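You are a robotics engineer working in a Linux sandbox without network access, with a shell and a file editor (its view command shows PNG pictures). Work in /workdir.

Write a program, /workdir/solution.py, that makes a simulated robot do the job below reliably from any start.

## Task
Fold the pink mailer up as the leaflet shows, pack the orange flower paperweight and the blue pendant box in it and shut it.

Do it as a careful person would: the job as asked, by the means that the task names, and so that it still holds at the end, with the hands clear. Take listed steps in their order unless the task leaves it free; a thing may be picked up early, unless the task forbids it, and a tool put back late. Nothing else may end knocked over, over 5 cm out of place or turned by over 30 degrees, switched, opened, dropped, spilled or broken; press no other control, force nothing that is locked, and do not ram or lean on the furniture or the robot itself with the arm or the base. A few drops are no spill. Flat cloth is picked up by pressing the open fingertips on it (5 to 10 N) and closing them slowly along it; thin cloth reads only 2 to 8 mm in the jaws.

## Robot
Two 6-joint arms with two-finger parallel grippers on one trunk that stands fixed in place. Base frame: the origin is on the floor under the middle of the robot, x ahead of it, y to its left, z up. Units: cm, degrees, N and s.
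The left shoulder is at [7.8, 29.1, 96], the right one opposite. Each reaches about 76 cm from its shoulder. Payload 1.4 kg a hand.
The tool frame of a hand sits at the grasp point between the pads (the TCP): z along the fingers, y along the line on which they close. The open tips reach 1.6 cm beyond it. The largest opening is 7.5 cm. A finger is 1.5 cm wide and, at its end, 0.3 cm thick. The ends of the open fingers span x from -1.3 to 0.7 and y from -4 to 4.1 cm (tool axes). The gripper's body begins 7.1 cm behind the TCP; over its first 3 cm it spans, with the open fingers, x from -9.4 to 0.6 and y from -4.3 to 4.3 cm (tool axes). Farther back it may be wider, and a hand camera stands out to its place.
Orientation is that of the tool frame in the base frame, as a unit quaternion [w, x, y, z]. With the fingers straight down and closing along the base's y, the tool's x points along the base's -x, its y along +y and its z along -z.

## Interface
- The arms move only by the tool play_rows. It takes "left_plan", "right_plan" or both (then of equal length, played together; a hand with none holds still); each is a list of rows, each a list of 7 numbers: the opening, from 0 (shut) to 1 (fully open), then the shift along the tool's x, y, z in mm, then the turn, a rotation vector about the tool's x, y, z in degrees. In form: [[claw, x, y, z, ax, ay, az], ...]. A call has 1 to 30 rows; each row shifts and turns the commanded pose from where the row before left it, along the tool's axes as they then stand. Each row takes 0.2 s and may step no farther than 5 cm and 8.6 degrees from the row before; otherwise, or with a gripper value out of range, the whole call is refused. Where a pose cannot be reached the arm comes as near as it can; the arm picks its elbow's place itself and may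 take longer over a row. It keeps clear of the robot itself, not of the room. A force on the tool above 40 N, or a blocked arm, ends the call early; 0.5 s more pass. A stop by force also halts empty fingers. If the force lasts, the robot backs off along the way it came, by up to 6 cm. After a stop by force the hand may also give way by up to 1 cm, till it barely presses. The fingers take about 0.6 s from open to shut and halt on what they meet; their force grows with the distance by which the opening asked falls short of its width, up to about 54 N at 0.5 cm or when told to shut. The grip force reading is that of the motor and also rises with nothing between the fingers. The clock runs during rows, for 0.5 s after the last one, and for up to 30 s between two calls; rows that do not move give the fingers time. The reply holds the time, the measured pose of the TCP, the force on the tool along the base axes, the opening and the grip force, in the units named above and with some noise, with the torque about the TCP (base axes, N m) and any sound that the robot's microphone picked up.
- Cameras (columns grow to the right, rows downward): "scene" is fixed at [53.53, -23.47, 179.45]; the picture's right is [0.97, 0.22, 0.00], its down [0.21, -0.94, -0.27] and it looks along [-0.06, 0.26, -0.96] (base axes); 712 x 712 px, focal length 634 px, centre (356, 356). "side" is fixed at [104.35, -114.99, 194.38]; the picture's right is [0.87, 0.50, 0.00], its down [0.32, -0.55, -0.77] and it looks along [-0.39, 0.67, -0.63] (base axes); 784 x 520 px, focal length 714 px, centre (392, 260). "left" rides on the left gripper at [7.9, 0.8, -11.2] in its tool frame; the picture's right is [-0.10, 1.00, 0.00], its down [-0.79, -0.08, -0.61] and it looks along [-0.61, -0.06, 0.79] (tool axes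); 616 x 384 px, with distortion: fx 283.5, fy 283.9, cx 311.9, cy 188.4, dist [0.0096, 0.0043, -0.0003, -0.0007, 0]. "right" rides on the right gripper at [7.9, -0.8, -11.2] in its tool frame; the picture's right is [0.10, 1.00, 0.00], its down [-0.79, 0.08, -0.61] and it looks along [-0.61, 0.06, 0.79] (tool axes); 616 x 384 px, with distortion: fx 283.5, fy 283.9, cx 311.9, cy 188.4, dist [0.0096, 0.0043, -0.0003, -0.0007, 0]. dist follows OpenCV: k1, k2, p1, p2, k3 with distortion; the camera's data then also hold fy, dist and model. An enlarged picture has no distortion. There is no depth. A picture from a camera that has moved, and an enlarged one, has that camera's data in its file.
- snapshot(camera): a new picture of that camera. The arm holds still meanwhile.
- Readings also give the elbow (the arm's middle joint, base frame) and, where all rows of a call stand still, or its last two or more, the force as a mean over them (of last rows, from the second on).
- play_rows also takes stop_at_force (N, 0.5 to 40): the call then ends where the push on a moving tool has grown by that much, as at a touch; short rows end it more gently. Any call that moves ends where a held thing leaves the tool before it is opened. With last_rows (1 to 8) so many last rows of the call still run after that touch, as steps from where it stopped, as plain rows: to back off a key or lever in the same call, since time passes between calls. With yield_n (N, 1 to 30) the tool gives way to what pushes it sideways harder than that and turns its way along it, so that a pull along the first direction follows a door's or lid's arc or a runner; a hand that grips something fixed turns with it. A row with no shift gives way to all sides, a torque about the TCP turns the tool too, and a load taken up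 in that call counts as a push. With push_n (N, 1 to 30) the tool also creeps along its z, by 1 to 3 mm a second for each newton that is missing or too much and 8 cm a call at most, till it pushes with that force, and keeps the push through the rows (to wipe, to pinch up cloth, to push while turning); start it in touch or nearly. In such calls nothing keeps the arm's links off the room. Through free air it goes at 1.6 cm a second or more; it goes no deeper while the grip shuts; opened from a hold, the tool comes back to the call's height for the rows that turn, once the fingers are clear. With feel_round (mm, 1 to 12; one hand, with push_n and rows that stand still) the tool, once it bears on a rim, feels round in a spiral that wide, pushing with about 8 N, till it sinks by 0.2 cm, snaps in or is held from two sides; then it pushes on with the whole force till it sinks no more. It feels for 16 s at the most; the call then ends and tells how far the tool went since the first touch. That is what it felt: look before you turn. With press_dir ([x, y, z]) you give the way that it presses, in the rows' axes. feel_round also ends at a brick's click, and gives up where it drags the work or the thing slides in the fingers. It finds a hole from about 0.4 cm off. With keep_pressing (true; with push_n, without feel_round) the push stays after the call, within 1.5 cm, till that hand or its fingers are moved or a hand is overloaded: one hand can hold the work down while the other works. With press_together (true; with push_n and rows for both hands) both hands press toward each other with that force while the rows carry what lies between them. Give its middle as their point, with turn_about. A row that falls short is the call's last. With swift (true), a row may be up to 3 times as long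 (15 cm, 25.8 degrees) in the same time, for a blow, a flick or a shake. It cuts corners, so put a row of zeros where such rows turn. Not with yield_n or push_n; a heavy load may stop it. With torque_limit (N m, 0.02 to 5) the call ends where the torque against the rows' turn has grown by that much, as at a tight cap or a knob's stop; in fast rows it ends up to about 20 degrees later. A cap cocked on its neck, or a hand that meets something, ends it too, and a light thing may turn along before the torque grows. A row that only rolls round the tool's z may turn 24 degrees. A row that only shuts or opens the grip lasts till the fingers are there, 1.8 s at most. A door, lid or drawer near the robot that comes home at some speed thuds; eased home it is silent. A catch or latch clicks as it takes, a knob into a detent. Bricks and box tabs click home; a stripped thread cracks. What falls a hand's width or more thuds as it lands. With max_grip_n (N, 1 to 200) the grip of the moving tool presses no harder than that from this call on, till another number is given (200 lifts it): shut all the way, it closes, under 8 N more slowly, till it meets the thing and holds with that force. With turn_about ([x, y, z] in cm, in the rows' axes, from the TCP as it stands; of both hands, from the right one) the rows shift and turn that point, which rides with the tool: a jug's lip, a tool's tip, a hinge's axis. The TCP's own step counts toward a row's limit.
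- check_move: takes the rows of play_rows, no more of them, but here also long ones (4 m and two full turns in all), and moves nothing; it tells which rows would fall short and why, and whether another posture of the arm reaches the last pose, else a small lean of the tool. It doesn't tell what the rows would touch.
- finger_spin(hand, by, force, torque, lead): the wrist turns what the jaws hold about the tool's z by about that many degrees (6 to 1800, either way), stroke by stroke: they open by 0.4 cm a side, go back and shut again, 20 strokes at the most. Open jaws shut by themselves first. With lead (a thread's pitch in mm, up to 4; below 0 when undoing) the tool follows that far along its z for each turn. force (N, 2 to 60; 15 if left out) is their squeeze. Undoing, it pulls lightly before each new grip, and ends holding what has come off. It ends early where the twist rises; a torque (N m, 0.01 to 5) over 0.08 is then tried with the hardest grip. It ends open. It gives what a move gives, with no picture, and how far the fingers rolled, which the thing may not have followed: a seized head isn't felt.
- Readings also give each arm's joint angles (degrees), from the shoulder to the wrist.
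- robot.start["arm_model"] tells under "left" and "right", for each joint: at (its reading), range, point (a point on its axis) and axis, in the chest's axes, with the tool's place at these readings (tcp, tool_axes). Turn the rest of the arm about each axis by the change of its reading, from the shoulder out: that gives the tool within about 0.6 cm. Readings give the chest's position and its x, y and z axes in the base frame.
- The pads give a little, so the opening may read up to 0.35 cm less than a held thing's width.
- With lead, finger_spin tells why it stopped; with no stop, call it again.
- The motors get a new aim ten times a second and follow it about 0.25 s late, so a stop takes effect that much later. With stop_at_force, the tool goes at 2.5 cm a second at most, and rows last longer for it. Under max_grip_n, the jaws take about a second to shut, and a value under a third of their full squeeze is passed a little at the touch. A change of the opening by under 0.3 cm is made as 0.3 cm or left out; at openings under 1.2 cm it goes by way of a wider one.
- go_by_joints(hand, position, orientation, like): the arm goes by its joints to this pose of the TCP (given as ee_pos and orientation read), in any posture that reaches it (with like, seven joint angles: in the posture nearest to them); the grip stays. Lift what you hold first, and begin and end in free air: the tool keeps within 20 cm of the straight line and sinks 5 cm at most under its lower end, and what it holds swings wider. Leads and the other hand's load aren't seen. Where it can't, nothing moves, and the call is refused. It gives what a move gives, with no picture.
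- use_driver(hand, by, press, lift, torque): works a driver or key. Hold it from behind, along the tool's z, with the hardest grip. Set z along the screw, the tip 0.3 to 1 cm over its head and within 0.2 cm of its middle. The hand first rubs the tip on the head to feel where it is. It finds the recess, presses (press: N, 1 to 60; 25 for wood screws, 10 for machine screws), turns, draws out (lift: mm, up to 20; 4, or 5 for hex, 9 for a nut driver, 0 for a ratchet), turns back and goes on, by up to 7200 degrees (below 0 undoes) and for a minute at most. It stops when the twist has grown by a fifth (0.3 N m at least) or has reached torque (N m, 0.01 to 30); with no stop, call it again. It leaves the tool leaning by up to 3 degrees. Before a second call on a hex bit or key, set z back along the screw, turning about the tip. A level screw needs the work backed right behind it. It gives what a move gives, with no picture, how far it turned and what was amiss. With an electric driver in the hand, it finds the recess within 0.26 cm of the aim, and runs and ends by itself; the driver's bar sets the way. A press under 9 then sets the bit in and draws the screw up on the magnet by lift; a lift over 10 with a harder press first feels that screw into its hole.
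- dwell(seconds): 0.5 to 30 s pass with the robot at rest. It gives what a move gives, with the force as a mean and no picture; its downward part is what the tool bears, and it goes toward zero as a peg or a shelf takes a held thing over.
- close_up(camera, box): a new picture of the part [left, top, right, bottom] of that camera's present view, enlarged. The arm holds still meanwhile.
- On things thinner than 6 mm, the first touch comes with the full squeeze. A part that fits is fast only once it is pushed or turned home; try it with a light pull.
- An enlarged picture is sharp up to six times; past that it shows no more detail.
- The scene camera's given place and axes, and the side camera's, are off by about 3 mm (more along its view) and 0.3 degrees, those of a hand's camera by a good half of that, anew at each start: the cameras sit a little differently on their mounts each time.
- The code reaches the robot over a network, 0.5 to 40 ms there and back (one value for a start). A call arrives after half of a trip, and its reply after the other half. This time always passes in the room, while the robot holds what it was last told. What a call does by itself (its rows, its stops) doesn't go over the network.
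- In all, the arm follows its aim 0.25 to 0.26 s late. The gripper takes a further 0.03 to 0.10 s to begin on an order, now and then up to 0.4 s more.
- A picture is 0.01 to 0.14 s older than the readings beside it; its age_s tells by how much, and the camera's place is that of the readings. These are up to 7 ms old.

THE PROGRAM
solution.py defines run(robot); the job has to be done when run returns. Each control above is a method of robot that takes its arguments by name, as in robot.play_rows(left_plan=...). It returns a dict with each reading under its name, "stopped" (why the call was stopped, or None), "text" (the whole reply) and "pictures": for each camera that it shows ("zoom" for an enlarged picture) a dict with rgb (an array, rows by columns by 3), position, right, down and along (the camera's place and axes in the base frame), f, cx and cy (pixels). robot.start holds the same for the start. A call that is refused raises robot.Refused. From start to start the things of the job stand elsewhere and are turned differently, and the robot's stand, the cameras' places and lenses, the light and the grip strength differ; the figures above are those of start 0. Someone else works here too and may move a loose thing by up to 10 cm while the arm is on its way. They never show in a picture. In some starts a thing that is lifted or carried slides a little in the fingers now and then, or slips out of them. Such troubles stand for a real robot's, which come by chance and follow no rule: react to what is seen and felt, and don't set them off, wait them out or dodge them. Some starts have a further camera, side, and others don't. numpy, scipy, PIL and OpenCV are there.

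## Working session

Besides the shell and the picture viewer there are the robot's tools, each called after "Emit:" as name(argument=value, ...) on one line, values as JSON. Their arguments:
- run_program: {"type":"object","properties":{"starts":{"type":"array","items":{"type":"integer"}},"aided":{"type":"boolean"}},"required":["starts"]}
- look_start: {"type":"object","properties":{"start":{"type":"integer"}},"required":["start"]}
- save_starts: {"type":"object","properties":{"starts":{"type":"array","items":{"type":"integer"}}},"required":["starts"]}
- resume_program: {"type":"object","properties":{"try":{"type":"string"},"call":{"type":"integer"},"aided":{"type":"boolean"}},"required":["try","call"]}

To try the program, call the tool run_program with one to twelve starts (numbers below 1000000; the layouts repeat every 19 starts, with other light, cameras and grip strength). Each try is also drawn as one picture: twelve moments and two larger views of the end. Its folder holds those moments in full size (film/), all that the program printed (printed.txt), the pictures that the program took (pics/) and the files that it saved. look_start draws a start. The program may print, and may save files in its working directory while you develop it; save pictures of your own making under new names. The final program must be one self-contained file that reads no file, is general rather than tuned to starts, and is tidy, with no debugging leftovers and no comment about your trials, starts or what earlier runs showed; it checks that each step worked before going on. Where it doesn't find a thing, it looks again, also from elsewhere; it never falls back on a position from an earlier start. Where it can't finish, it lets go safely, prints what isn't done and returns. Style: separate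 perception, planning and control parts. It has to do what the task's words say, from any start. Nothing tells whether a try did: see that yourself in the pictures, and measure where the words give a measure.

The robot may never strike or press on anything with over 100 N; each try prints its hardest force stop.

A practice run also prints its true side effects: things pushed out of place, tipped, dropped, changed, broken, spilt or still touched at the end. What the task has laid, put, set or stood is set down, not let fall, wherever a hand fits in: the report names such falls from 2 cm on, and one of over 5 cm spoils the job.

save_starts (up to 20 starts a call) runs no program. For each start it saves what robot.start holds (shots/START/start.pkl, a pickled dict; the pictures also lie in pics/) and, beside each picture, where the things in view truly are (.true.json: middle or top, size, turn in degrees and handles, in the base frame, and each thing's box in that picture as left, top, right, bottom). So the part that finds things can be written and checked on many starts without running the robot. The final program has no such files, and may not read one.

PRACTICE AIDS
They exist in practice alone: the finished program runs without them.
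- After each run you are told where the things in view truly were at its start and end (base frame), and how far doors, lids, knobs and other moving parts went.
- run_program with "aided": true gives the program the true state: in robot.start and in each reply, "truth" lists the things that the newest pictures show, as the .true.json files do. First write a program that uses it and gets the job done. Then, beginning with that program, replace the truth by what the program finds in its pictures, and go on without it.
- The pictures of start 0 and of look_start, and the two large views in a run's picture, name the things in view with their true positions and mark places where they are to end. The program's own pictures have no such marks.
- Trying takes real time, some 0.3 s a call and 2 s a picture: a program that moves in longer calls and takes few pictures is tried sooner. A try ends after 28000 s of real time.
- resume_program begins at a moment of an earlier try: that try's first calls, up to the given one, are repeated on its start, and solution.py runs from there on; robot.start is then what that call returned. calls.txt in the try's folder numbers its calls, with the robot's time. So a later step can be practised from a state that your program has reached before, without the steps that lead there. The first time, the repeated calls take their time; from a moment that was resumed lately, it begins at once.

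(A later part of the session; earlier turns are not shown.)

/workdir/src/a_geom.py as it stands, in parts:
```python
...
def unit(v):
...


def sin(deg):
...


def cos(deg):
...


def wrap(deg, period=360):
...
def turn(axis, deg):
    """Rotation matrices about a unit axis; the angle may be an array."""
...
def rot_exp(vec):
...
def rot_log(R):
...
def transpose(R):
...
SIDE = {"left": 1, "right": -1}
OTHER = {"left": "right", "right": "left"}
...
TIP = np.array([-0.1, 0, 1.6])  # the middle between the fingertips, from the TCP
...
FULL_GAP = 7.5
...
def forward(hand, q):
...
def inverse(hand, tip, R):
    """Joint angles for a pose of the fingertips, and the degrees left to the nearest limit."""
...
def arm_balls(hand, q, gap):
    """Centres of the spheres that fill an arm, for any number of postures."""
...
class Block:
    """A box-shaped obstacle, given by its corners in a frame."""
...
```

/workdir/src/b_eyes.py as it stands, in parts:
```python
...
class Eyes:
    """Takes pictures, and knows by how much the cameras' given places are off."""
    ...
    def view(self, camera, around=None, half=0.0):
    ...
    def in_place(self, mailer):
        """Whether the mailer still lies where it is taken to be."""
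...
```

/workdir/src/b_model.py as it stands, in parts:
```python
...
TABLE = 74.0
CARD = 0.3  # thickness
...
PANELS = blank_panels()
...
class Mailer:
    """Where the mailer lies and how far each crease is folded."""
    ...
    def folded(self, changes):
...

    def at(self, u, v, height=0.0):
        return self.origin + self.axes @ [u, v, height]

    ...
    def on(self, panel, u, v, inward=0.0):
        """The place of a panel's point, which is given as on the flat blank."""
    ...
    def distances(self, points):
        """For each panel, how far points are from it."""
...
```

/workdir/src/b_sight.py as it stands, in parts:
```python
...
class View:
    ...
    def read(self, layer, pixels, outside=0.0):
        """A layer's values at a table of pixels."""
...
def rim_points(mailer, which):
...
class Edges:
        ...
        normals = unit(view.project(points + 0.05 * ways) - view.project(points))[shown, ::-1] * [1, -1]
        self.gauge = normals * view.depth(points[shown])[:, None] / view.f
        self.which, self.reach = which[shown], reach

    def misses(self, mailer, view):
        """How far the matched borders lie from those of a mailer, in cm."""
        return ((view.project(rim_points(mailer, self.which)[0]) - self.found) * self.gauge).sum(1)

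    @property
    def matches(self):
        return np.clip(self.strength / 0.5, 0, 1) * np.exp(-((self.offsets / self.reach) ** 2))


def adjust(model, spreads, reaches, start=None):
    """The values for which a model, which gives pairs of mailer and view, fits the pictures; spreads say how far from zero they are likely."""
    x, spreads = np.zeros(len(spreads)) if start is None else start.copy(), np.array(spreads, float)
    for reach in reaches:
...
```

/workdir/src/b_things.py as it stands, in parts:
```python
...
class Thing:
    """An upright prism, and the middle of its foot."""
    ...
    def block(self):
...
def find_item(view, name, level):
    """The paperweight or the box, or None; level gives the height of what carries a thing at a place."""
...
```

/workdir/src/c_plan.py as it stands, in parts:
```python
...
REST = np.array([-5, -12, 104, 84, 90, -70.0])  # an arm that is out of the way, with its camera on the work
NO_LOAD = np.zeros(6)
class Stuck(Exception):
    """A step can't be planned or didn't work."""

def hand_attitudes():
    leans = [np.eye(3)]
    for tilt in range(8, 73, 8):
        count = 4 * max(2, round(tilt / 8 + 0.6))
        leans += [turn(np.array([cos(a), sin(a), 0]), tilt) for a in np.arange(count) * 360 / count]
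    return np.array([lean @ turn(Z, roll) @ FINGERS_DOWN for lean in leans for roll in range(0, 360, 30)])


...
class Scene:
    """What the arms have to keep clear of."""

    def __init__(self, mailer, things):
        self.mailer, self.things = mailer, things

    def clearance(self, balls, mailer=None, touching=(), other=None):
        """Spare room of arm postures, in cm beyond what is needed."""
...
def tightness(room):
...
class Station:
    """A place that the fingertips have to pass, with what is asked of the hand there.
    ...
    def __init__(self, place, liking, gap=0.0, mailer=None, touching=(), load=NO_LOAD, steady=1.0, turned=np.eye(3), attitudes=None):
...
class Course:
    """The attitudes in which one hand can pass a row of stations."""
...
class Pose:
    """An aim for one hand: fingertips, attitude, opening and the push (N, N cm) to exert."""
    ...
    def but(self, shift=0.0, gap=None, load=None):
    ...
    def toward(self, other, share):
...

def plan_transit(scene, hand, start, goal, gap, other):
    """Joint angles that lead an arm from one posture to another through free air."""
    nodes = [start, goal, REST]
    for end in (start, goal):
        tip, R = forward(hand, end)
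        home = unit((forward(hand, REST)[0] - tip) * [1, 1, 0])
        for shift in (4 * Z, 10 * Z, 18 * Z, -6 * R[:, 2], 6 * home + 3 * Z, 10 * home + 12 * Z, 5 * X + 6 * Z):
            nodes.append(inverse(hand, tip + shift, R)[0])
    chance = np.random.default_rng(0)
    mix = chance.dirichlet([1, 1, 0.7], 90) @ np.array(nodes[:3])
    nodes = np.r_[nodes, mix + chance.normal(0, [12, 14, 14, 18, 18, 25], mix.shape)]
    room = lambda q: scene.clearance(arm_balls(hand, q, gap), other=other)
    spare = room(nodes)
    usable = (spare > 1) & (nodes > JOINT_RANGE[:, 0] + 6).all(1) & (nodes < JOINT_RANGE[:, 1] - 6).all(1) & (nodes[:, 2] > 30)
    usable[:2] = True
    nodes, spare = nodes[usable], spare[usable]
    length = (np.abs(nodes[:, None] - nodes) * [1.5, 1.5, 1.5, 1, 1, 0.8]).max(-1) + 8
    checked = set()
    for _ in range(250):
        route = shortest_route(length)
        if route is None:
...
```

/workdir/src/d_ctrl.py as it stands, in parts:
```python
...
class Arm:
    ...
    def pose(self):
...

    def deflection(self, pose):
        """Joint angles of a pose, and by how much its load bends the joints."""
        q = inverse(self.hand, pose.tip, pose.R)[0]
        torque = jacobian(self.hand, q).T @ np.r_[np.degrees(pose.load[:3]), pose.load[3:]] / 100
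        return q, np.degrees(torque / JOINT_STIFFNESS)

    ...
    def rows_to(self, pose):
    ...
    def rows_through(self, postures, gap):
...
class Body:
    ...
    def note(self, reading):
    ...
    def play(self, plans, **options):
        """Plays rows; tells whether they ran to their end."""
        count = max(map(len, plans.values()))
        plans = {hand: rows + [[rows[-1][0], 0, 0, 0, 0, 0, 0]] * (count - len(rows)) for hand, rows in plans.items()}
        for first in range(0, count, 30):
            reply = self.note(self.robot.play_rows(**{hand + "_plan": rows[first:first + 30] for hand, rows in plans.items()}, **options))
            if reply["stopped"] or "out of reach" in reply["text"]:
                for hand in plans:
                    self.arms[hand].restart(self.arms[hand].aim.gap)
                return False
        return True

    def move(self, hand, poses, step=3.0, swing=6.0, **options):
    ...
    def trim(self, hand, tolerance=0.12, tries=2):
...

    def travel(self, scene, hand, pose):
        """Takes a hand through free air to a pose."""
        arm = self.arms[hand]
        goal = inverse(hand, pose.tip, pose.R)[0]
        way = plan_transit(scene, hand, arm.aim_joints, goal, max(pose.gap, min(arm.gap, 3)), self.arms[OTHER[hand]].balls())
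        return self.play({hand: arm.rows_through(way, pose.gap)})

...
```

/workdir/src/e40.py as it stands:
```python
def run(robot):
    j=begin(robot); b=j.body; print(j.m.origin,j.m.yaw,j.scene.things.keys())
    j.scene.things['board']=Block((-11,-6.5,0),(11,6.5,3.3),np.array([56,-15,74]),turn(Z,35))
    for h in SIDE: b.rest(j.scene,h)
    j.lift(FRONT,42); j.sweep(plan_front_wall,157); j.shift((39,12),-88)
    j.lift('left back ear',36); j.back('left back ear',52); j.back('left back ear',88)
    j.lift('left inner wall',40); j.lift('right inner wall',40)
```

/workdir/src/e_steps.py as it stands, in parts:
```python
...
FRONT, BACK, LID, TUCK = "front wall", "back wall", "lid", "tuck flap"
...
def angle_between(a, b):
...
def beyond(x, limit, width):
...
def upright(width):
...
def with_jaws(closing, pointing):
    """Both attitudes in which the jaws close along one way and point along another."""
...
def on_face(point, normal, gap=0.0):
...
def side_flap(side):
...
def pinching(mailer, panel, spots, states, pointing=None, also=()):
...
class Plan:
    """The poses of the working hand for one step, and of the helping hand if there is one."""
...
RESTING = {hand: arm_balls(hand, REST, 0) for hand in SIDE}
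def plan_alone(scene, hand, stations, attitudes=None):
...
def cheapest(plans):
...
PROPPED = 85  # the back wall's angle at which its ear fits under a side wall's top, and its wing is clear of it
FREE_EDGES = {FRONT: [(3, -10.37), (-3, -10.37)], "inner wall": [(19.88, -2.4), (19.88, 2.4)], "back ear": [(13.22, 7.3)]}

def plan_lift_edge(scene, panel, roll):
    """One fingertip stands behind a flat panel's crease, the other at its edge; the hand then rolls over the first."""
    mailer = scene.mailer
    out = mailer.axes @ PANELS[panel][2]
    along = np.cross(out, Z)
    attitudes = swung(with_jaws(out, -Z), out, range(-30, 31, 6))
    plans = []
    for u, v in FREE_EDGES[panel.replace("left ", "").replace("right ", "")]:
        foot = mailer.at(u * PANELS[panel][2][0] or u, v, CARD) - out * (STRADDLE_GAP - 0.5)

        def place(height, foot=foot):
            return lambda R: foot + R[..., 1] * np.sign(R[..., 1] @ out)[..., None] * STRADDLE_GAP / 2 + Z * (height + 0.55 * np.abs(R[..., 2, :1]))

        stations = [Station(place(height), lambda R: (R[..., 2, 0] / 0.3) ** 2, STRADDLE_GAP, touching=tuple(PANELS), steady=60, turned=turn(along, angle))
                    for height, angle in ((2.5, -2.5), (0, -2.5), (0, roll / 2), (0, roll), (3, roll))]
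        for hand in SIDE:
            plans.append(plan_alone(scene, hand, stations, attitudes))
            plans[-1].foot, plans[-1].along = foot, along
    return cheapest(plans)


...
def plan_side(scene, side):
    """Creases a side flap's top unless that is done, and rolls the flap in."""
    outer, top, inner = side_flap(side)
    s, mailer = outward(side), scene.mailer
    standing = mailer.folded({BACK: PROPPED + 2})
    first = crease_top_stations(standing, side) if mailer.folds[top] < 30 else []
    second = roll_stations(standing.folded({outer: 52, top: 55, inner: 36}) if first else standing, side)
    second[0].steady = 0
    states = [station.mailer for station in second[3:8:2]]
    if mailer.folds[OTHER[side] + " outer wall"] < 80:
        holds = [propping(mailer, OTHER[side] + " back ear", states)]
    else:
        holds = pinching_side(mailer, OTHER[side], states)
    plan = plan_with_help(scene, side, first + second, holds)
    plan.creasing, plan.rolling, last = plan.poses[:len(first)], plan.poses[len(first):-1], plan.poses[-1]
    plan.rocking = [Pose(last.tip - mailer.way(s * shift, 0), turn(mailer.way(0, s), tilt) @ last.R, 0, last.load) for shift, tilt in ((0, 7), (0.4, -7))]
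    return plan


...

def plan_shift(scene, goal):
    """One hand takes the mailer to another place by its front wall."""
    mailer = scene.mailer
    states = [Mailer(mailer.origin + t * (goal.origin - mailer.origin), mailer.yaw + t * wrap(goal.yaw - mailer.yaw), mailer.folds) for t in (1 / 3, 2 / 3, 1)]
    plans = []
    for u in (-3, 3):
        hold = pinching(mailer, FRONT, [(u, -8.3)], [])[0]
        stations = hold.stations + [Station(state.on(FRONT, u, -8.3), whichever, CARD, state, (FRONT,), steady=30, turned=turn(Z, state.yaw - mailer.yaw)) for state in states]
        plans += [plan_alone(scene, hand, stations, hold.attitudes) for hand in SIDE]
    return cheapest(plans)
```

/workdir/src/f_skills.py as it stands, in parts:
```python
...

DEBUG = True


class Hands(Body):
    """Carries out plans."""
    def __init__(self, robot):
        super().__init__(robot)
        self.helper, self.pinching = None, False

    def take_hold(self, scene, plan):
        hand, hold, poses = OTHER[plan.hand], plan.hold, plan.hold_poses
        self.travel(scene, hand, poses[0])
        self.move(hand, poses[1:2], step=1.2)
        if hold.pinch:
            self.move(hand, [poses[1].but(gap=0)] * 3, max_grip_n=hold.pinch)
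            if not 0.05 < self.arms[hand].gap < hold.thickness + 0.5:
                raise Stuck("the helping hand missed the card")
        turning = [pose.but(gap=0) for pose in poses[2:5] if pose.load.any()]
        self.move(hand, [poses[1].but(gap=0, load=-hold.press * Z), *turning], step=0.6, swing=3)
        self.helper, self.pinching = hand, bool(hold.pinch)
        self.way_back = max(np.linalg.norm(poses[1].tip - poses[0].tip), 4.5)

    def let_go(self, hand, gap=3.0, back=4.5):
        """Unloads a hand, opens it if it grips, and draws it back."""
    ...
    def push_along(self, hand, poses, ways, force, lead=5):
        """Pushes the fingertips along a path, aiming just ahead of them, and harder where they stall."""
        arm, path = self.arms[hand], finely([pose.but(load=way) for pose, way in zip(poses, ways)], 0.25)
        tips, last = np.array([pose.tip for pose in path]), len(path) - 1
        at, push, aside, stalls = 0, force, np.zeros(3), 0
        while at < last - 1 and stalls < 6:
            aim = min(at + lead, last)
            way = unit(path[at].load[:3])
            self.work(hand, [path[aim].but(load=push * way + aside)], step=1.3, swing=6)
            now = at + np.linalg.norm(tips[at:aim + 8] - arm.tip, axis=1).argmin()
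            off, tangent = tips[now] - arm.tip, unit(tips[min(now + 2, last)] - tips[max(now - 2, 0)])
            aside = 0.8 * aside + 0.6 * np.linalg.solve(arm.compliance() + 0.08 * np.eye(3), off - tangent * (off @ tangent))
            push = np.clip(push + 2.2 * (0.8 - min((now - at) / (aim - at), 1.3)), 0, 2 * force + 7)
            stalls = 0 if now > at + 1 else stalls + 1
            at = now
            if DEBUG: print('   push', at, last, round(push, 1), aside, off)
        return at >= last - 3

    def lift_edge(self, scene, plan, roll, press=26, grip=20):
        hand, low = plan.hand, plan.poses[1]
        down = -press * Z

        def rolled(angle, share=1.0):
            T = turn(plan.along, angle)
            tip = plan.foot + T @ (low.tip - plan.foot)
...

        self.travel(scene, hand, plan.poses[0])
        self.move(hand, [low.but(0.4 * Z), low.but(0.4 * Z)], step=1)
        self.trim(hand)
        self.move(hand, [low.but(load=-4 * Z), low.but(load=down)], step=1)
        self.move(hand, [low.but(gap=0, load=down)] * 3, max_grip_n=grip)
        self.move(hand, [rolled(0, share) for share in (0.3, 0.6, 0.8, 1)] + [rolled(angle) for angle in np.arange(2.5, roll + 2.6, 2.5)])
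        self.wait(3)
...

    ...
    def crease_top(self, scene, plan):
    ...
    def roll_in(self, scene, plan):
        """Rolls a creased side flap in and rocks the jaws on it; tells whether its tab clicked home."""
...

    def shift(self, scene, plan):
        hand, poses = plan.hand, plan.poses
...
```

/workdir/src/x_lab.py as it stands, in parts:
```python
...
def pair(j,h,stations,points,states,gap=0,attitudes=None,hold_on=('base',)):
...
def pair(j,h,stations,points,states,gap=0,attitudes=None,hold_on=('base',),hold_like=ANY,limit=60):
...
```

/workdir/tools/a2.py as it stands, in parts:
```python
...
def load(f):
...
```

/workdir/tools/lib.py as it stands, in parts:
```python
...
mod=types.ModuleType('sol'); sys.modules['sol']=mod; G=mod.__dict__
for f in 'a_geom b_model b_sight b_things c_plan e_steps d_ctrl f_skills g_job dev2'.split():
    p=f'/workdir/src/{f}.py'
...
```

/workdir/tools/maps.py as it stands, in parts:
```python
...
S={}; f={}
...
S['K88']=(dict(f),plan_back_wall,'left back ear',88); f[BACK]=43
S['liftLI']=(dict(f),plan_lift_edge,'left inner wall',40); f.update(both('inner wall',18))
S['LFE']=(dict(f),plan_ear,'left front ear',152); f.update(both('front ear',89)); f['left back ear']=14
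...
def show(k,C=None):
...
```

```bash
cd /workdir; python3 - <<'E'
p='/workdir/src/c_plan.py'; s=open(p).read()
s=s.replace('''    def __init__(self, mailer, things):
        self.mailer, self.things = mailer, things
''','''    def __init__(self, mailer, things, table=None):
        self.mailer, self.things, self.table = mailer, things, table

    def having(self, mailer):
        return Scene(mailer, self.things, self.table)

    def distance(self, points):
        """How far points are from the table, the mailer and the things."""
        things = [block.distance(points) for block in self.things.values()]
        return np.min([points[..., 2] - TABLE, *self.mailer.distances(points).values(), *things], 0)

    def room_for(self, places):
        """How far the mailer, at places (x, y, yaw), would be from the things, and its base from the table's edge."""
        mailer, places = self.mailer, np.asarray(places, float)
        origins, axes = np.insert(places[..., None, :2], 2, TABLE, -1), transpose(turn(Z, places[..., 2]))
        rim = origins + (rim_points(mailer, slice(None, None, 7))[0] - mailer.origin) @ mailer.axes @ axes
        base = origins + PANELS["base"][3] @ axes
        return np.min([-self.table.distance(base).max(-1)] + [block.distance(rim).min(-1) for block in self.things.values()], 0)
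''')
s=s.replace('''def plan_transit(scene, hand, start, goal, gap, other):
    """Joint angles that lead an arm from one posture to another through free air."""''','''def plan_transit(scene, hand, start, goal, gap, other, cargo=None):
    """Joint angles that lead an arm, with any points that it carries, from one posture to another through free air."""

    def room(q):
        spare = scene.clearance(arm_balls(hand, q, gap), other=other)
        if cargo is None:
            return spare
        tips, R = forward(hand, q)
        return np.minimum(spare, scene.distance(tips[:, None] + cargo @ transpose(R)).min(-1) - 0.6)
''').replace("    room = lambda q: scene.clearance(arm_balls(hand, q, gap), other=other)\n","")
open(p,'w').write(s)

p='/workdir/src/b_model.py'; s=open(p).read()
s=s.replace('''    def at(self, u''','''    @property
    def place(self):
        return np.r_[self.origin[:2], self.yaw]

    def put(self, place):
        return Mailer(place[:2], place[2], self.folds)

    def at(self, u''')
open(p,'w').write(s)

p='/workdir/src/e_steps.py'; s=open(p).read()
s=s[:s.index('def plan_shift')].rstrip()+'\n'
open(p,'w').write(s)
E
cat > src/e_move.py <<'E'


# ============================================================================ planning: looking, moving the mailer, packing

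HAND_CAMERA, HAND_SIGHT = np.array([7.9, 0, -11.2]) - TIP, np.array([-0.61, 0, 0.79])
PRESS_SPOTS = {"base": (0, 0), LID: (0, 15.5), FRONT: (0, -7.7), "left outer wall": (-11.5, 0), "right outer wall": (11.5, 0),
               "left inner wall": (-17, 0), "right inner wall": (17, 0)}
SEATS = {BOX: (-3.1, 0.4), WEIGHT: (3.5, 0.4)}
CARRYING = 7.2  # the height of a carried thing's foot


def plan_viewpoint(scene, hand, target, distance, roll=None, steepness=35):
    """A pose from which a hand's camera looks at a point, with the wrist rolled to about an angle if one is given."""
    place = lambda R: target - R @ (HAND_CAMERA + distance * HAND_SIGHT)

    def liking(R):
        cost = (angle_between(R @ HAND_SIGHT, -Z) / steepness) ** 2 + upright(35)(R)
        return cost if roll is None else cost + ((inverse(hand, place(R), R)[0][:, 5] - roll) / 15) ** 2

    return plan_alone(scene, hand, [Station(place, liking, FULL_GAP)])


def stride(a, b):
    """How far the mailer's parts go between two places."""
    return np.linalg.norm((np.asarray(a) - b) * [1, 1, 0.3], axis=-1)


def plan_leg(scene, goal, longest):
    """Places that lead the mailer part of the way to a goal, round the other things."""
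    start = scene.mailer.place
    goal = np.r_[goal[:2], start[2] + wrap(goal[2] - start[2])]
    vias = (start + goal) / 2 + np.r_[[[0, 0, 0]], np.random.default_rng(0).normal(0, [6, 7, 18], (160, 3))]
    paths = np.r_[np.linspace(start, vias, 7)[:-1], np.linspace(vias, goal, 7)]
    room = scene.room_for(paths)
    need = np.minimum(np.minimum(room[0] + 0.4 * stride(paths, start), room[-1] + 0.4 * stride(paths, goal)), 2)
    gone = np.cumsum(np.r_[np.zeros((1, len(vias))), stride(paths[1:], paths[:-1])], 0)
    best = (gone[-1] + 6 * np.maximum(need - room, 0).sum(0) + np.maximum(30 - paths[6, :, 0], 0)).argmin()
    length = gone[-1, best] / np.ceil(gone[-1, best] / longest)
    return np.array([np.interp(np.linspace(0, length, 5), gone[:, best], values) for values in paths[:, best].T]).T


def plan_drag(scene, places):
    """Both hands press on the flat blank, well apart, and slide it through places."""
    states, courses = [scene.mailer.put(place) for place in places], {hand: [] for hand in SIDE}
    for panel, spot in PRESS_SPOTS.items():
        points = np.array([state.at(*spot, CARD) for state in states])
        if scene.table.distance(points).max() < -2:
            stations = [Station(on_face(points[0], Z, 2.5), upright(35), touching=tuple(PANELS))]
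            stations += [Station(on_face(point, Z), upright(70), 0, state, tuple(PANELS), steady=3) for point, state in zip(points, states)]
            for hand in SIDE:
                course = Course(scene, hand, stations, keep=200)
                courses[hand].append((course.best(None, REST), course, np.array(spot)))
    pairs = []
    for (left_cost, left_poses, left_balls), _, left_spot in courses["left"]:
        for (right_cost, *_), course, right_spot in courses["right"]:
            span = np.linalg.norm(left_spot - right_spot)
            if span > 14 and (states[2].at(*left_spot) - states[2].at(*right_spot))[1] > 0:
                pairs.append((left_cost + 200 / span, right_cost, left_poses, left_balls, course))
    plans = [Plan(np.inf, "left", [])]
    for cost, right_cost, poses, balls, course in sorted(pairs, key=lambda pair: pair[0] + pair[1]):
        if cost + right_cost < cheapest(plans).cost:
            right_cost, right_poses, _ = course.best(balls, REST)
            plans.append(Plan(cost + right_cost, "left", poses, hold_poses=right_poses))
    return cheapest(plans)


def plan_shift(scene, places):
    """One hand takes the mailer through places by its front wall."""
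    mailer, plans = scene.mailer, []
    for u in (-3, 3):
        hold = pinching(mailer, FRONT, [(u, -8.3)], [])[0]
        stations = hold.stations + [Station(state.on(FRONT, u, -8.3), whichever, CARD, state, (FRONT,), steady=30, turned=turn(Z, state.yaw - mailer.yaw))
                                    for state in map(mailer.put, places[1:])]
        plans += [plan_alone(scene, hand, stations, hold.attitudes) for hand in SIDE]
    return cheapest(plans)


LEANS = np.arange(-65, 66, 5)


def grasp_options(scene, hand, foot, headings, gap, touching, height, tips=(0,)):
    """For each lean of the hand, the cheapest way to hold a thing that stands at a place, turned to one of the headings.

    headings are pairs of a yaw and its cost; tips are angles by which the thing may be out of level. Gives costs, attitudes and fingertips.
    """
    yaws, extra = np.array(headings, float).T
    tips = np.array(tips, float)[:, None]
    R = turn(Z, yaws) @ turn(X, LEANS[:, None, None] + tips) @ with_jaws(X, -Z)[0]
    points = foot + 0.7 * R[..., 2] + (1.1 + 3 * sin(np.abs(tips)))[..., None] * Z
    cost = extra + (tips / 5) ** 2
    for place in (points, points + height * Z):
        q, spare = inverse(hand, place, R)
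        balls = arm_balls(hand, q, gap)
        cost = cost + tightness((spare - 7) / 5) + tightness(scene.clearance(balls, None, touching, RESTING[OTHER[hand]]))
    best = np.arange(len(LEANS)), *np.unravel_index(cost.reshape(len(LEANS), -1).argmin(1), cost.shape[1:])
    return cost[best], R[best], points[best]


def plan_carry(scene, item, foot, headings, askew=(0,)):
    """A hand takes an item, with its jaws askew by one of some angles, and sets it down at a place, with one of the headings."""
    others = Scene(scene.mailer, {name: block for name, block in scene.things.items() if name != item.name})
    width, touching, plans = 2 * item.outline[:, 0].max(), ("board", "base", BOX, WEIGHT), []
    own = [(yaw, 0) for yaw in range(0, 360, 15)] if item.name == WEIGHT else [(item.yaw + half + angle, abs(angle) / 4) for half in (0, 180) for angle in askew]
    lift, drop = (TABLE + CARRYING - place[2] for place in (item.foot, foot))
    for hand in SIDE:
        up = grasp_options(others, hand, item.foot, own, FULL_GAP, touching, lift)
        down = grasp_options(others, hand, foot, headings, width + 1, touching, drop, (0, -7, 7, -14, 14))
        cost = up[0] + down[0] + (LEANS / 25) ** 2
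        take, put = (Pose(points[cost.argmin()], R[cost.argmin()], FULL_GAP) for _, R, points in (up, down))
        plans.append(Plan(cost.min(), hand, [take.but(lift * Z), take, put.but(drop * Z), put]))
    plan = cheapest(plans)
    take = plan.poses[1]
    corners = (item.corners() - take.tip) @ take.R
    plan.width, plan.others, plan.cargo = width, others, np.linspace(corners, np.roll(corners, 2, 0), 5).reshape(-1, 3)
    return plan


def plan_packing(scene, item):
    mailer = scene.mailer
    headings = [(mailer.yaw + half + angle, abs(angle) / 5) for half in (0, 180) for angle in ((0, -15, 15) if item.name == WEIGHT else (0,))]
    return plan_carry(scene, item, mailer.at(*SEATS[item.name], CARD), headings)
E
sed -i "s/c_plan e_steps d_ctrl/c_plan e_steps e_move d_ctrl/; s/b_sight b_things/b_sight b_things b_eyes/" tools/lib.py
cat > /tmp/t3.py <<'E'
import sys; sys.path.insert(0,'/workdir/tools')
from lib import *
from maps import S
L=pickle.load(open('/workdir/pics/layouts.pkl','rb'))
def descr(p): 
    f=p.R[:,2]; x=p.R[:,0]; return f'{angle_between(f,-Z):.0f}@{np.degrees(np.arctan2(f[1],f[0])):.0f}/x{np.degrees(np.arctan2(x[1],x[0])):.0f}'
for s in range(19):
    o,yaw,(bf,by),lf,(c,ax),items=L[s]
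    things={'board':Thing('board',bf,by).block(),**{n:Thing(n,*v).block() for n,v in items.items()}}
    sc=Scene(Mailer((40,12),-85,S['turnLW'][0]),things); out=[]
    for n,v in items.items():
        t=time.time(); p=plan_packing(sc,Thing(n,*v)); out.append(f'{n[:4]} {v[0][:2]} {v[1]:.0f}: {p.hand[0]} {p.cost:.0f} {descr(p.poses[1])} -> {descr(p.poses[3])} {time.time()-t:.1f}s')
    print(s,' | '.join(out))
E
timeout 200 python3 /tmp/t3.py
```

```text
0 oran [53.4 -9.9] -124: r 14 35@-30/x150 -> 42@-10/x170 1.1s | blue [ 62.1 -15.8] -119: r 65 40@-29/x151 -> 40@5/x-175 0.3s
1 oran [ 62.3 -12. ] -70: r 14 35@15/x-165 -> 42@-10/x170 1.1s | blue [72.1 -8.4] -65: r 182 55@25/x-155 -> 48@5/x-175 0.2s
2 oran [ 55.  -10.1] -26: r 14 35@-15/x165 -> 42@-10/x170 1.2s | blue [59.6 -0.7] -21: r 116 45@69/x-111 -> 38@5/x-175 0.2s
3 oran [ 43.4 -19.4] -81: r 14 35@-60/x120 -> 42@-10/x170 1.3s | blue [ 53.8 -17.8] -76: r 62 35@14/x-166 -> 42@5/x-175 0.2s
4 oran [ 59.1 -12.7] 30: r 14 35@-15/x165 -> 42@-10/x170 1.0s | blue [53.8 -3.6] 35: l 310 50@-55/x125 -> 36@5/x-175 0.2s
5 oran [35.7 -9.7] -130: r 14 35@-45/x135 -> 42@-10/x170 1.2s | blue [ 43.7 -16.4] -125: r 62 35@-35/x145 -> 42@5/x-175 0.3s
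6 oran [ 47.7 -12.1] 88: r 14 35@-45/x135 -> 42@-10/x170 1.3s | blue [ 37.2 -11.8] 93: l 62 30@3/x-177 -> 37@5/x-175 0.2s
7 oran [ 45.6 -13.9] -130: r 14 35@-45/x135 -> 42@-10/x170 1.1s | blue [ 53.6 -20.6] -125: r 62 35@-35/x145 -> 42@5/x-175 0.2s
8 oran [ 60.9 -16.5] 2: r 14 35@-15/x165 -> 42@-10/x170 1.1s | blue [60.5 -6. ] 7: l 230 65@-83/x97 -> 51@5/x-175 0.2s
9 oran [ 52.8 -17.4] -56: r 14 35@-60/x120 -> 42@-10/x170 1.0s | blue [ 61.5 -11.5] -51: r 63 35@39/x-141 -> 42@5/x-175 0.2s
10 oran [ 35.5 -51.9] 17: r 14 35@-45/x135 -> 42@-10/x170 1.1s | blue [ 32.5 -41.9] 22: r 61 40@-68/x112 -> 40@5/x-175 0.2s
11 oran [ 57.3 -14.4] 30: r 14 35@-30/x150 -> 42@-10/x170 1.5s | blue [52.1 -5.3] 35: l 228 40@-55/x125 -> 40@5/x-175 0.2s
12 oran [ 54.6 -11. ] -41: r 14 35@-30/x150 -> 42@-10/x170 1.3s | blue [61.6 -3.1] -36: r 69 40@54/x-126 -> 40@5/x-175 0.2s
13 oran [ 38.8 -13.4] -178: r 14 35@-60/x120 -> 42@-10/x170 1.1s | blue [ 39.1 -23.9] -173: r 62 40@97/x-83 -> 40@5/x-175 0.3s
14 oran [57.6 11.7] 161: l 14 35@-60/x120 -> 42@-10/x170 1.3s | blue [54.2  1.8] 166: r 65 40@76/x-104 -> 40@5/x-175 0.2s
15 oran [ 49.9 -14.7] 39: r 14 35@-15/x165 -> 42@-10/x170 1.1s | blue [43.3 -6.6] 44: l 66 20@-46/x134 -> 34@5/x-175 0.3s
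16 oran [ 55.2 -23. ] -17: r 14 35@-60/x120 -> 42@-10/x170 1.1s | blue [ 58.3 -13. ] -12: r 66 40@78/x-102 -> 40@5/x-175 0.2s
17 oran [60.4 -5.4] 138: r 15 35@30/x-150 -> 42@-10/x170 1.2s | blue [ 53.4 -13.3] 143: r 61 40@53/x-127 -> 40@5/x-175 0.2s
18 oran [ 49.  -13.9] -143: r 14 35@-45/x135 -> 42@-10/x170 1.1s | blue [ 55.3 -22.3] -138: r 62 35@-48/x132 -> 42@5/x-175 0.3s
```

```bash
cd /workdir; python3 - <<'E'
p='/workdir/src/e_move.py'; s=open(p).read()
s=s.replace("SEATS = {BOX: (-3.1, 0.4), WEIGHT: (3.5, 0.4)}","SEATS = {BOX: (-2.9, 0.3), WEIGHT: (3.3, 0.3)}")
s=s[:s.index('LEANS = ')]+'''LEANS = np.arange(-65, 66, 5)
BESIDE_FINGERS = ("board", "base", BOX, WEIGHT, *(name for name in PANELS if name.startswith(("left", "right")) and "wing" not in name))


def grasp_options(scene, hand, foot, yaws, gap, tips=(0,)):
    """For each lean of the hand, the cheapest way to hold a thing that stands at a place: costs, attitudes and fingertips.

    The jaws close along one of the yaws; tips are angles by which the thing may be out of level.
    """
    tips = np.array(tips, float)[:, None]
    R = turn(Z, yaws) @ turn(X, LEANS[:, None, None] + tips) @ with_jaws(X, -Z)[0]
    points = foot + 0.7 * R[..., 2] + (1.1 + 3 * sin(np.abs(tips)))[..., None] * Z
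    cost = (tips / 5) ** 2
    for place in (points, points + (TABLE + CARRYING - foot[2]) * Z):
        q, spare = inverse(hand, place, R)
        room = scene.clearance(arm_balls(hand, q, gap), None, BESIDE_FINGERS, RESTING[OTHER[hand]])
        cost = cost + tightness((spare - 7) / 5) + tightness(room) + crowding(scene, place, R, gap)
    best = np.arange(len(LEANS)), *np.unravel_index(cost.reshape(len(LEANS), -1).argmin(1), cost.shape[1:])
    return cost[best], R[best], points[best]


def crowding(scene, points, R, gap):
    """The cost of fingers that come down close to an item that they aren't meant for."""
    fingers = np.array([points + s * (gap / 2 + 0.3) * R[..., 1] for s in (1, -1)])
    return sum(beyond(-scene.things[name].distance(fingers).min(0), -1.2, 0.5) for name in SEATS if name in scene.things)


def plan_carry(scene, item, foot, yaws, askew=0):
    """A hand takes an item, with its jaws askew by an angle, and sets it down at a place, turned to one of some yaws."""
    others = Scene(scene.mailer, {name: block for name, block in scene.things.items() if name != item.name})
    width = 2 * (item.outline @ [cos(askew), sin(askew)]).max() if askew % 90 == 0 else 2 * item.outline[:, 0].max() / cos(askew) + 0.7
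    both_ways = lambda yaws: np.r_[yaws, np.add(yaws, 180)] + askew
    own, plans = range(0, 180, 20) if item.name == WEIGHT else [item.yaw], []
    for hand in SIDE:
        up = grasp_options(others, hand, item.foot, both_ways(own), FULL_GAP)
        down = grasp_options(others, hand, foot, both_ways(yaws), width + 1, (0, -7, 7, -14, 14))
        cost = up[0] + down[0] + (LEANS / 25) ** 2
        take, put = (Pose(points[cost.argmin()], R[cost.argmin()], FULL_GAP) for _, R, points in (up, down))
        raised = lambda pose, place: pose.but((TABLE + CARRYING - place[2]) * Z)
        plans.append(Plan(cost.min(), hand, [raised(take, item.foot), take, raised(put, foot), put]))
    plan = cheapest(plans)
    corners = (item.corners() - plan.poses[1].tip) @ plan.poses[1].R
    plan.item, plan.foot, plan.width, plan.others = item, foot, width, others
    plan.cargo = np.linspace(corners, np.roll(corners, 2, 0), 5).reshape(-1, 3)
    return plan


def plan_packing(scene, item):
    return plan_carry(scene, item, scene.mailer.at(*SEATS[item.name], CARD), [scene.mailer.yaw])


def plan_parking(scene, item):
    """Sets an item down on the table where it is easy to take."""
    spots = np.array([(x, y, TABLE) for x in range(30, 53, 3) for y in range(-42, 43, 3)])
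    room = np.min([block.distance(spots + Z) for block in scene.things.values()] + [*scene.mailer.distances(spots + Z).values()], 0)
    cost = beyond(-room, -12, 1.5) + beyond(scene.table.distance(spots), -7, 0.5) + np.abs(spots[:, 0] - 43) / 3 + np.linalg.norm(spots - item.foot, axis=1) / 4
    spot = spots[cost.argmin()]
    facing = np.degrees(np.arctan2(spot[1] - np.copysign(30, spot[1]), spot[0])) - 90
    plans = []
    for askew, doubt in ((0, 0), (12, 5), (-12, 5), (24, 15), (-24, 15), (90, 30))[:6 if item.name == BOX else 1]:
        plans.append(plan_carry(scene, item, spot, facing + np.array([-30, 0, 30]), askew))
        plans[-1].cost += doubt
    return cheapest(plans)
'''
open(p,'w').write(s)
E
cat > /tmp/t3.py <<'E'
import sys; sys.path.insert(0,'/workdir/tools')
from lib import *
from maps import S
L=pickle.load(open('/workdir/pics/layouts.pkl','rb'))
def descr(p): 
    f=p.R[:,2]; x=p.R[:,0]; return f'{angle_between(f,-Z):.0f}@{np.degrees(np.arctan2(f[1],f[0])):.0f}'
for s in range(19):
    o,yaw,(bf,by),lf,(c,ax),items=L[s]
    things={'board':Thing('board',bf,by).block(),**{n:Thing(n,*v).block() for n,v in items.items()}}
    sc=Scene(Mailer((40,14),-85,S['turnLW'][0]),things,Block((-111,0,-99),(0,60,99),c,ax)); out=[]
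    for n,v in items.items():
        t=time.time(); p=plan_packing(sc,Thing(n,*v)); out.append(f'{n[:4]}: {p.hand[0]} {p.cost:.0f} {descr(p.poses[1])} -> {descr(p.poses[3])}')
        if p.cost>45: p=plan_parking(sc,Thing(n,*v)); out.append(f'PARK {p.foot[:2]} w{p.width:.1f} {p.hand[0]} {p.cost:.0f} {descr(p.poses[1])} -> {descr(p.poses[3])} {time.time()-t:.1f}s')
    print(s,' | '.join(out))
E
timeout 200 python3 /tmp/t3.py; cat /tmp/maps.log
```

```text
0 oran: r 9 30@-30 -> 37@5 | blue: r 16 35@-29 -> 42@5
1 oran: r 11 35@10 -> 35@5 | blue: r 134 55@25 -> 41@5 | PARK [45. -6.] w5.0 r 125 55@25 -> 48@-2 4.2s
2 oran: r 9 30@-10 -> 37@5 | blue: r 67 45@69 -> 38@5 | PARK [39. -6.] w5.8 r 13 40@57 -> 40@-10 4.2s
3 oran: r 9 30@-70 -> 37@5 | blue: r 12 35@14 -> 42@5
4 oran: r 9 30@10 -> 37@5 | blue: l 251 50@-55 -> 36@5 | PARK [42. 36.] w6.2 l 20 40@-79 -> 40@-46 4.2s
5 oran: r 9 30@-50 -> 37@5 | blue: r 12 35@-35 -> 42@5
6 oran: r 9 30@-50 -> 37@5 | blue: l 9 30@3 -> 37@5
7 oran: r 9 30@-70 -> 37@5 | blue: r 12 35@-35 -> 42@5
8 oran: r 9 30@10 -> 37@5 | blue: l 227 65@-83 -> 51@5 | PARK [42. -9.] w6.2 r 27 45@73 -> 45@3 3.7s
9 oran: r 9 30@-50 -> 37@5 | blue: r 12 35@39 -> 42@5
10 oran: r 9 30@-90 -> 37@5 | blue: r 11 35@-68 -> 42@5
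11 oran: r 9 30@-10 -> 37@5 | blue: l 176 30@-55 -> 37@5 | PARK [42. 36.] w6.2 l 18 30@-31 -> 30@2 4.1s
12 oran: r 9 30@-30 -> 37@5 | blue: r 64 40@54 -> 40@5 | PARK [42. 36.] w7.0 l 90 45@-36 -> 45@-52 3.9s
13 oran: r 9 30@-50 -> 37@5 | blue: r 11 35@97 -> 42@5
14 oran: l 11 35@-70 -> 35@5 | blue: r 16 35@76 -> 42@5
15 oran: r 9 30@-50 -> 37@5 | blue: l 12 30@-46 -> 37@5
16 oran: r 9 30@-50 -> 37@5 | blue: r 15 35@78 -> 42@5
17 oran: r 11 45@-10 -> 38@5 | blue: r 11 35@53 -> 42@5
18 oran: r 9 30@-50 -> 37@5 | blue: r 12 35@-48 -> 42@5
liftF 0.05
liftLE 0.05
K52 0.76
K88 1.64
liftLI 0.05
```

```bash
cd /workdir/tools; timeout 60 python3 -c "
from maps import *
for k in S:
    if os.path.exists(f'/workdir/pics/map_{k}.npy'): show(k)"
```

```text
liftF (blocks y=-24..24; chars yaw -150..-30; .=>90)
32 000010000 000010000 000010130 000030001 000050000 100030000 031010000 000010000 000010000
36 000000000 000001100 000000010 000000000 000000000 000000000 010000000 001100000 000000000
40 000027000 000012100 000011001 000010000 000010000 000010000 100110000 001210000 000720000
44 0001..200 00018.110 000126101 000021000 0000.0000 000120000 101621000 011.81000 002..1000
48 0018...10 0002...71 0008..111 0001..100 0001.1000 001..1000 111..8000 17...2000 01...8100
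liftLE (blocks y=-24..24; chars yaw -150..-30; .=>90)
32 000000000 000000000 000000000 000000000 000000000 000000000 000000000 000000000 000000000
36 000000000 000000000 000000000 000000000 000001000 000000001 000000000 000000000 000000000
40 000000000 000000000 000000000 721110000 100111100 000000131 000000000 000000000 000000000
44 000000000 010000000 .33100000 ..5.61000 721134311 210011375 10000001. 000000001 000000000
48 431100000 ..6110000 ...721011 .....6111 ..64...44 .61113... 7110111.. 61000001. 310000001
K52 (blocks y=-24..24; chars yaw -150..-30; .=>90)
32 ..8300... ..6200... ..4000... .83000... .73000... .63000... .73000... .74200... ..6302...
36 ...50000. ..830000. ..720001. ..62000.. ..51000.. ..51000.. ..52000.. ..63001.. ...4201..
40 ...830000 ...510000 ...400000 ..8400000 ..8300000 ..7300008 ..8400008 ...52001. ...73112.
44 ....50000 ...830000 ...720000 ...620000 ...510000 ...620000 ...620000 ...741112 ....522..
48 ....83000 ....51000 ....40000 ....40000 ...830000 ....40000 ....41000 ....621.. ....85...
K88 (blocks y=-24..24; chars yaw -150..-30; .=>90)
32 ...62.... ...42.... ..732.... ..622.... ..522.... ..522.... ..622.... ..732.... ...62....
36 ....42... ...622... ...522... ...422... ..8322... ..8322... ..8422... ...622... ...842...
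40 ....6228. ....422.. ...8322.. ...6222.. ...6222.. ...6222.. ...6222.. ...8422.. ....633..
44 .....4227 ....62220 ....52220 ....52221 ....42222 ....42222 ....52222 ....62233 ....843..
48 .....622. .....4220 ....83221 ....62222 ....62222 ....62222 ....83222 .....43.. .....7...
liftLI (blocks y=-24..24; chars yaw -150..-30; .=>90)
32 0000035.. 0000035.. 0000035.. 0000036.. 0000036.. 0000035.. 0000035.. 0000035.. 0000035..
36 00000025. 00000025. 10000025. 00000025. 0000004.. 00000025. 00000025. 00000025. 00000025.
40 100000000 .10000000 .10100000 100000000 100000001 000000011 000000001 000000000 000000000
44 .10000000 ..1000000 .61100000 .10000000 800000100 100000010 100000001 100000000 100000000
48 ..1000000 ...100000 ..2.10000 ..1111000 .10000100 .10000011 .10000012 .10000001 .10000000
```

```bash
cd /workdir; python3 - <<'E'
p='/workdir/src/d_ctrl.py'; s=open(p).read()
s=s.replace('''    def deflection(self, pose):''','''    def take_back(self, rows):
        """Rows that were made ready haven't been played."""
        tip, R = self.command
        centre = tip - R @ TIP
        for row in rows[::-1]:
            R = R @ rot_exp(row[4:]).T
            centre = centre - R @ row[1:4] / 10
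        self.command, self.aim = (centre + R @ TIP, R), Pose(*self.pose, self.aim.gap)

    def deflection(self, pose):''')
s=s.replace('''            reply = self.note(self.robot.play_rows(**{hand + "_plan": rows[first:first + 30] for hand, rows in plans.items()}, **options))
''','''            try:
                reply = self.note(self.robot.play_rows(**{hand + "_plan": rows[first:first + 30] for hand, rows in plans.items()}, **options))
            except self.robot.Refused as refusal:
                for hand, rows in plans.items():
                    self.arms[hand].take_back(rows[first:])
                raise Stuck(str(refusal))
''')
a=s.index('    def travel(')
s=s[:a]+'''    def move_both(self, routes, step):
        """Leads both hands through their poses, in step with each other."""
        plans = {hand: [] for hand in routes}
        for poses in zip(*routes.values()):
            legs = {hand: (self.arms[hand].aim, pose) for hand, pose in zip(routes, poses)}
            count = max(max(np.linalg.norm(b.tip - a.tip) / step, np.linalg.norm(rot_log(a.R.T @ b.R)) / 5, np.linalg.norm(b.load - a.load) / 3) for a, b in legs.values())
            for share in np.linspace(0, 1, int(count) + 2)[1:]:
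                for hand, (a, b) in legs.items():
                    plans[hand] += self.arms[hand].rows_to(a.toward(b, share))
        return self.play(plans)

    def travel(self, scene, hand, pose, cargo=None):
        """Takes a hand through free air to a pose."""
        arm = self.arms[hand]
        goal = inverse(hand, pose.tip, pose.R)[0]
        gap = arm.gap if cargo is not None else max(pose.gap, min(arm.gap, 3))
        way = plan_transit(scene, hand, arm.aim_joints, goal, gap, self.arms[OTHER[hand]].balls(), cargo)
        if not self.play({hand: arm.rows_through(way, pose.gap)}):
            raise Stuck(f"the {hand} arm was stopped on its way")

    def wait(self, seconds):
        self.note(self.robot.dwell(seconds=seconds))
'''
open(p,'w').write(s)

p='/workdir/src/f_skills.py'; s=open(p).read()
s=s.replace('''DEBUG = True


''','').replace("            if DEBUG: print('   push', at, last, round(push, 1), aside, off)\n","")
s=s.replace('''        self.helper, self.pinching = None, False

''','''        self.eyes = Eyes(robot, self.arms)
        self.helper, self.pinching, self.way_back, self.wary = None, False, 0.0, True

    def approach(self, scene, hand, pose):
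        """Brings a hand near the mailer, and makes sure that this hasn't been moved meanwhile."""
        self.travel(scene, hand, pose)
        if self.wary and not self.helper and not self.eyes.in_place(scene.mailer):
            raise Moved("the mailer isn't where it was")

    def rest(self, scene):
        """Takes both arms out of the way, the upper one first."""
        for hand in sorted(SIDE, key=lambda hand: -self.arms[hand].tip[2]) + list(SIDE):
            arm = self.arms[hand]
            if np.abs(arm.aim_joints - REST).max() > 1:
                try:
                    self.travel(scene, hand, Pose(*forward(hand, REST), min(arm.aim.gap, 3)))
                except Stuck:
                    self.move(hand, [arm.aim.but(3 * Z - 3 * arm.aim.R[:, 2], load=NO_LOAD)], step=1.5)

    def release(self):
        """Frees both hands from whatever they hold or press on, the helping one last."""
        for hand in sorted(SIDE, key=lambda hand: hand == self.helper):
            arm = self.arms[hand]
            if arm.tip[2] < TABLE + 22 and (hand == self.helper or arm.aim.load.any() or arm.grip > 3):
                self.let_go(hand, min(max(arm.gap + 1.5, 3), FULL_GAP))

''')
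s=s.replace("        self.travel(scene, hand, poses[0])\n        self.move(hand, poses[1:2], step=1.2)\n        if hold.pinch:","        self.approach(scene, hand, poses[0])\n        self.move(hand, poses[1:2], step=1.2)\n        if hold.pinch:")
s=s.replace('''            if not 0.05 < self.arms[hand].gap < hold.thickness + 0.5:
''','''            if not 0.05 < self.arms[hand].gap < hold.thickness + 0.5:
                self.move(hand, [poses[1]] * 3 + poses[:1], step=1.5, max_grip_n=200)
''')
s=s.replace('''    def lift_edge(self, scene, plan, roll, press=26, grip=20):
        hand, low = plan.hand, plan.poses[1]''','''    def lift_edge(self, scene, plan, press=26, grip=20):
        hand, low = plan.hand, plan.poses[1]''').replace("np.arange(2.5, roll + 2.6, 2.5)","np.arange(2.5, plan.roll + 2.6, 2.5)")
s=s.replace("        self.travel(scene, hand, plan.poses[0])\n        self.move(hand, [low","        self.approach(scene, hand, plan.poses[0])\n        self.move(hand, [low")
s=s.replace("        self.travel(scene, hand, poses[0])\n        self.trim(hand)\n","        self.approach(scene, hand, poses[0])\n        self.trim(hand)\n")
s=s[:s.index('    def shift(')]+'''    def fold_side(self, scene, plan):
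        """Tells whether the side's tab clicked home."""
        self.take_hold(scene, plan)
        standing = scene.mailer.folded({BACK: PROPPED + 2})
        if plan.creasing:
            self.crease_top(scene.having(standing), plan)
            standing = standing.folded(dict(zip(side_flap(plan.hand), CREASED)))
        clicked = self.roll_in(scene.having(standing), plan)
        self.let_go(self.helper)
        return clicked

    def shift(self, scene, plan):
        hand, poses = plan.hand, plan.poses
        self.approach(scene, hand, poses[0])
        self.move(hand, poses[1:2], step=1.5)
        self.move(hand, [poses[1].but(gap=0)] * 3, max_grip_n=20)
        if self.arms[hand].gap > 0.05:
            self.move(hand, [pose.but(gap=0) for pose in poses[2:]], step=1.5, swing=4)
        self.let_go(hand)

    def drag(self, scene, plan, press=8):
        routes = {"left": plan.poses, "right": plan.hold_poses}
        self.travel(scene, "left", routes["left"][0])
        self.approach(scene, "right", routes["right"][0])

        def pressed(poses):
            sliding = [b.but(load=press * (TABLE_FRICTION * unit(b.tip - a.tip) - Z)) for a, b in zip(poses[1:], poses[2:])]
            return [poses[1], poses[1].but(load=-press * Z), *sliding, sliding[-1], poses[-1], poses[-1].but(3 * Z)]

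        self.move_both({hand: pressed(poses) for hand, poses in routes.items()}, step=0.8)

    def carry(self, scene, plan, level):
        """Takes an item and sets it down; level gives the height of what it stands on."""
        hand, item, arm = plan.hand, plan.item, self.arms[plan.hand]
        above, take, over, put = plan.poses
        self.travel(scene, hand, above)
        seen = find_item(self.eyes.view(hand), item.name, level) or find_item(self.eyes.view("scene"), item.name, level)
        if self.wary and (seen is None or np.linalg.norm(seen.foot - item.foot) > 1.5 or item.name == BOX and abs(wrap(seen.yaw - item.yaw, 180)) > 12):
            raise Moved(f"the {item.name} isn't where it was")
        if seen is not None and np.linalg.norm(seen.foot - item.foot) < 1.5:
            take = take.but(take.R[:, 1] * ((seen.foot - item.foot) @ take.R[:, 1]))
        self.move(hand, [take.but(2.5 * Z)] * 2, step=1.5)
        self.trim(hand)
        self.move(hand, [take] * 2, step=0.8)
        self.trim(hand, 0.2, 1)
        holds = lambda: abs(arm.gap - plan.width) < 0.9
        if arm.tip[2] < take.tip[2] + 0.7:
            self.move(hand, [take.but(gap=0)] * 6, max_grip_n=14)
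        if not holds() or arm.aim.gap:
            self.move(hand, [take] * 3 + [above], step=1.5, max_grip_n=200)
            raise Stuck(f"the jaws missed the {item.name}")
        if self.move(hand, [above.but(gap=0)], step=1.5) and holds():
            self.travel(plan.others, hand, over.but(gap=0), plan.cargo)
            self.trim(hand, 0.2, 1)
        if not holds():
            raise Stuck(f"the {item.name} slipped out")
        self.set_down(hand, put)

    def set_down(self, hand, pose):
        arm = self.arms[hand]
        self.move(hand, [pose.but(gap=0), pose.but(gap=0, load=-2 * Z)], step=0.8)
        free = pose.but(gap=min(arm.gap + 1.1, FULL_GAP))
        self.move(hand, [free] * 3, max_grip_n=200)
        self.move(hand, [free.but((TABLE + CARRYING + 0.5 - pose.tip[2]) * Z)], step=1.2)
'''
open(p,'w').write(s)

p='/workdir/src/c_plan.py'; s=open(p).read()
s=s.replace('''def hand_attitudes''','''class Moved(Stuck):
    """A thing isn't where it was seen."""


def hand_attitudes''')
open(p,'w').write(s)
p='/workdir/src/e_steps.py'; s=open(p).read()
s=s.replace("plans[-1].foot, plans[-1].along = foot, along","plans[-1].foot, plans[-1].along, plans[-1].roll = foot, along, roll")
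s=s.replace("standing.folded({outer: 52, top: 55, inner: 36})","standing.folded(dict(zip(side_flap(side), CREASED)))")
s=s.replace("FREE_EDGES = ","CREASED, ROLLED = (52, 55, 36), (90, 80, 100)  # the folds of a side flap\nTABLE_FRICTION = 0.3\nFREE_EDGES = ")
open(p,'w').write(s)
E
cd tools; cat /tmp/maps.log
```

```text
liftF 0.05
liftLE 0.05
K52 0.76
K88 1.64
liftLI 0.05
```

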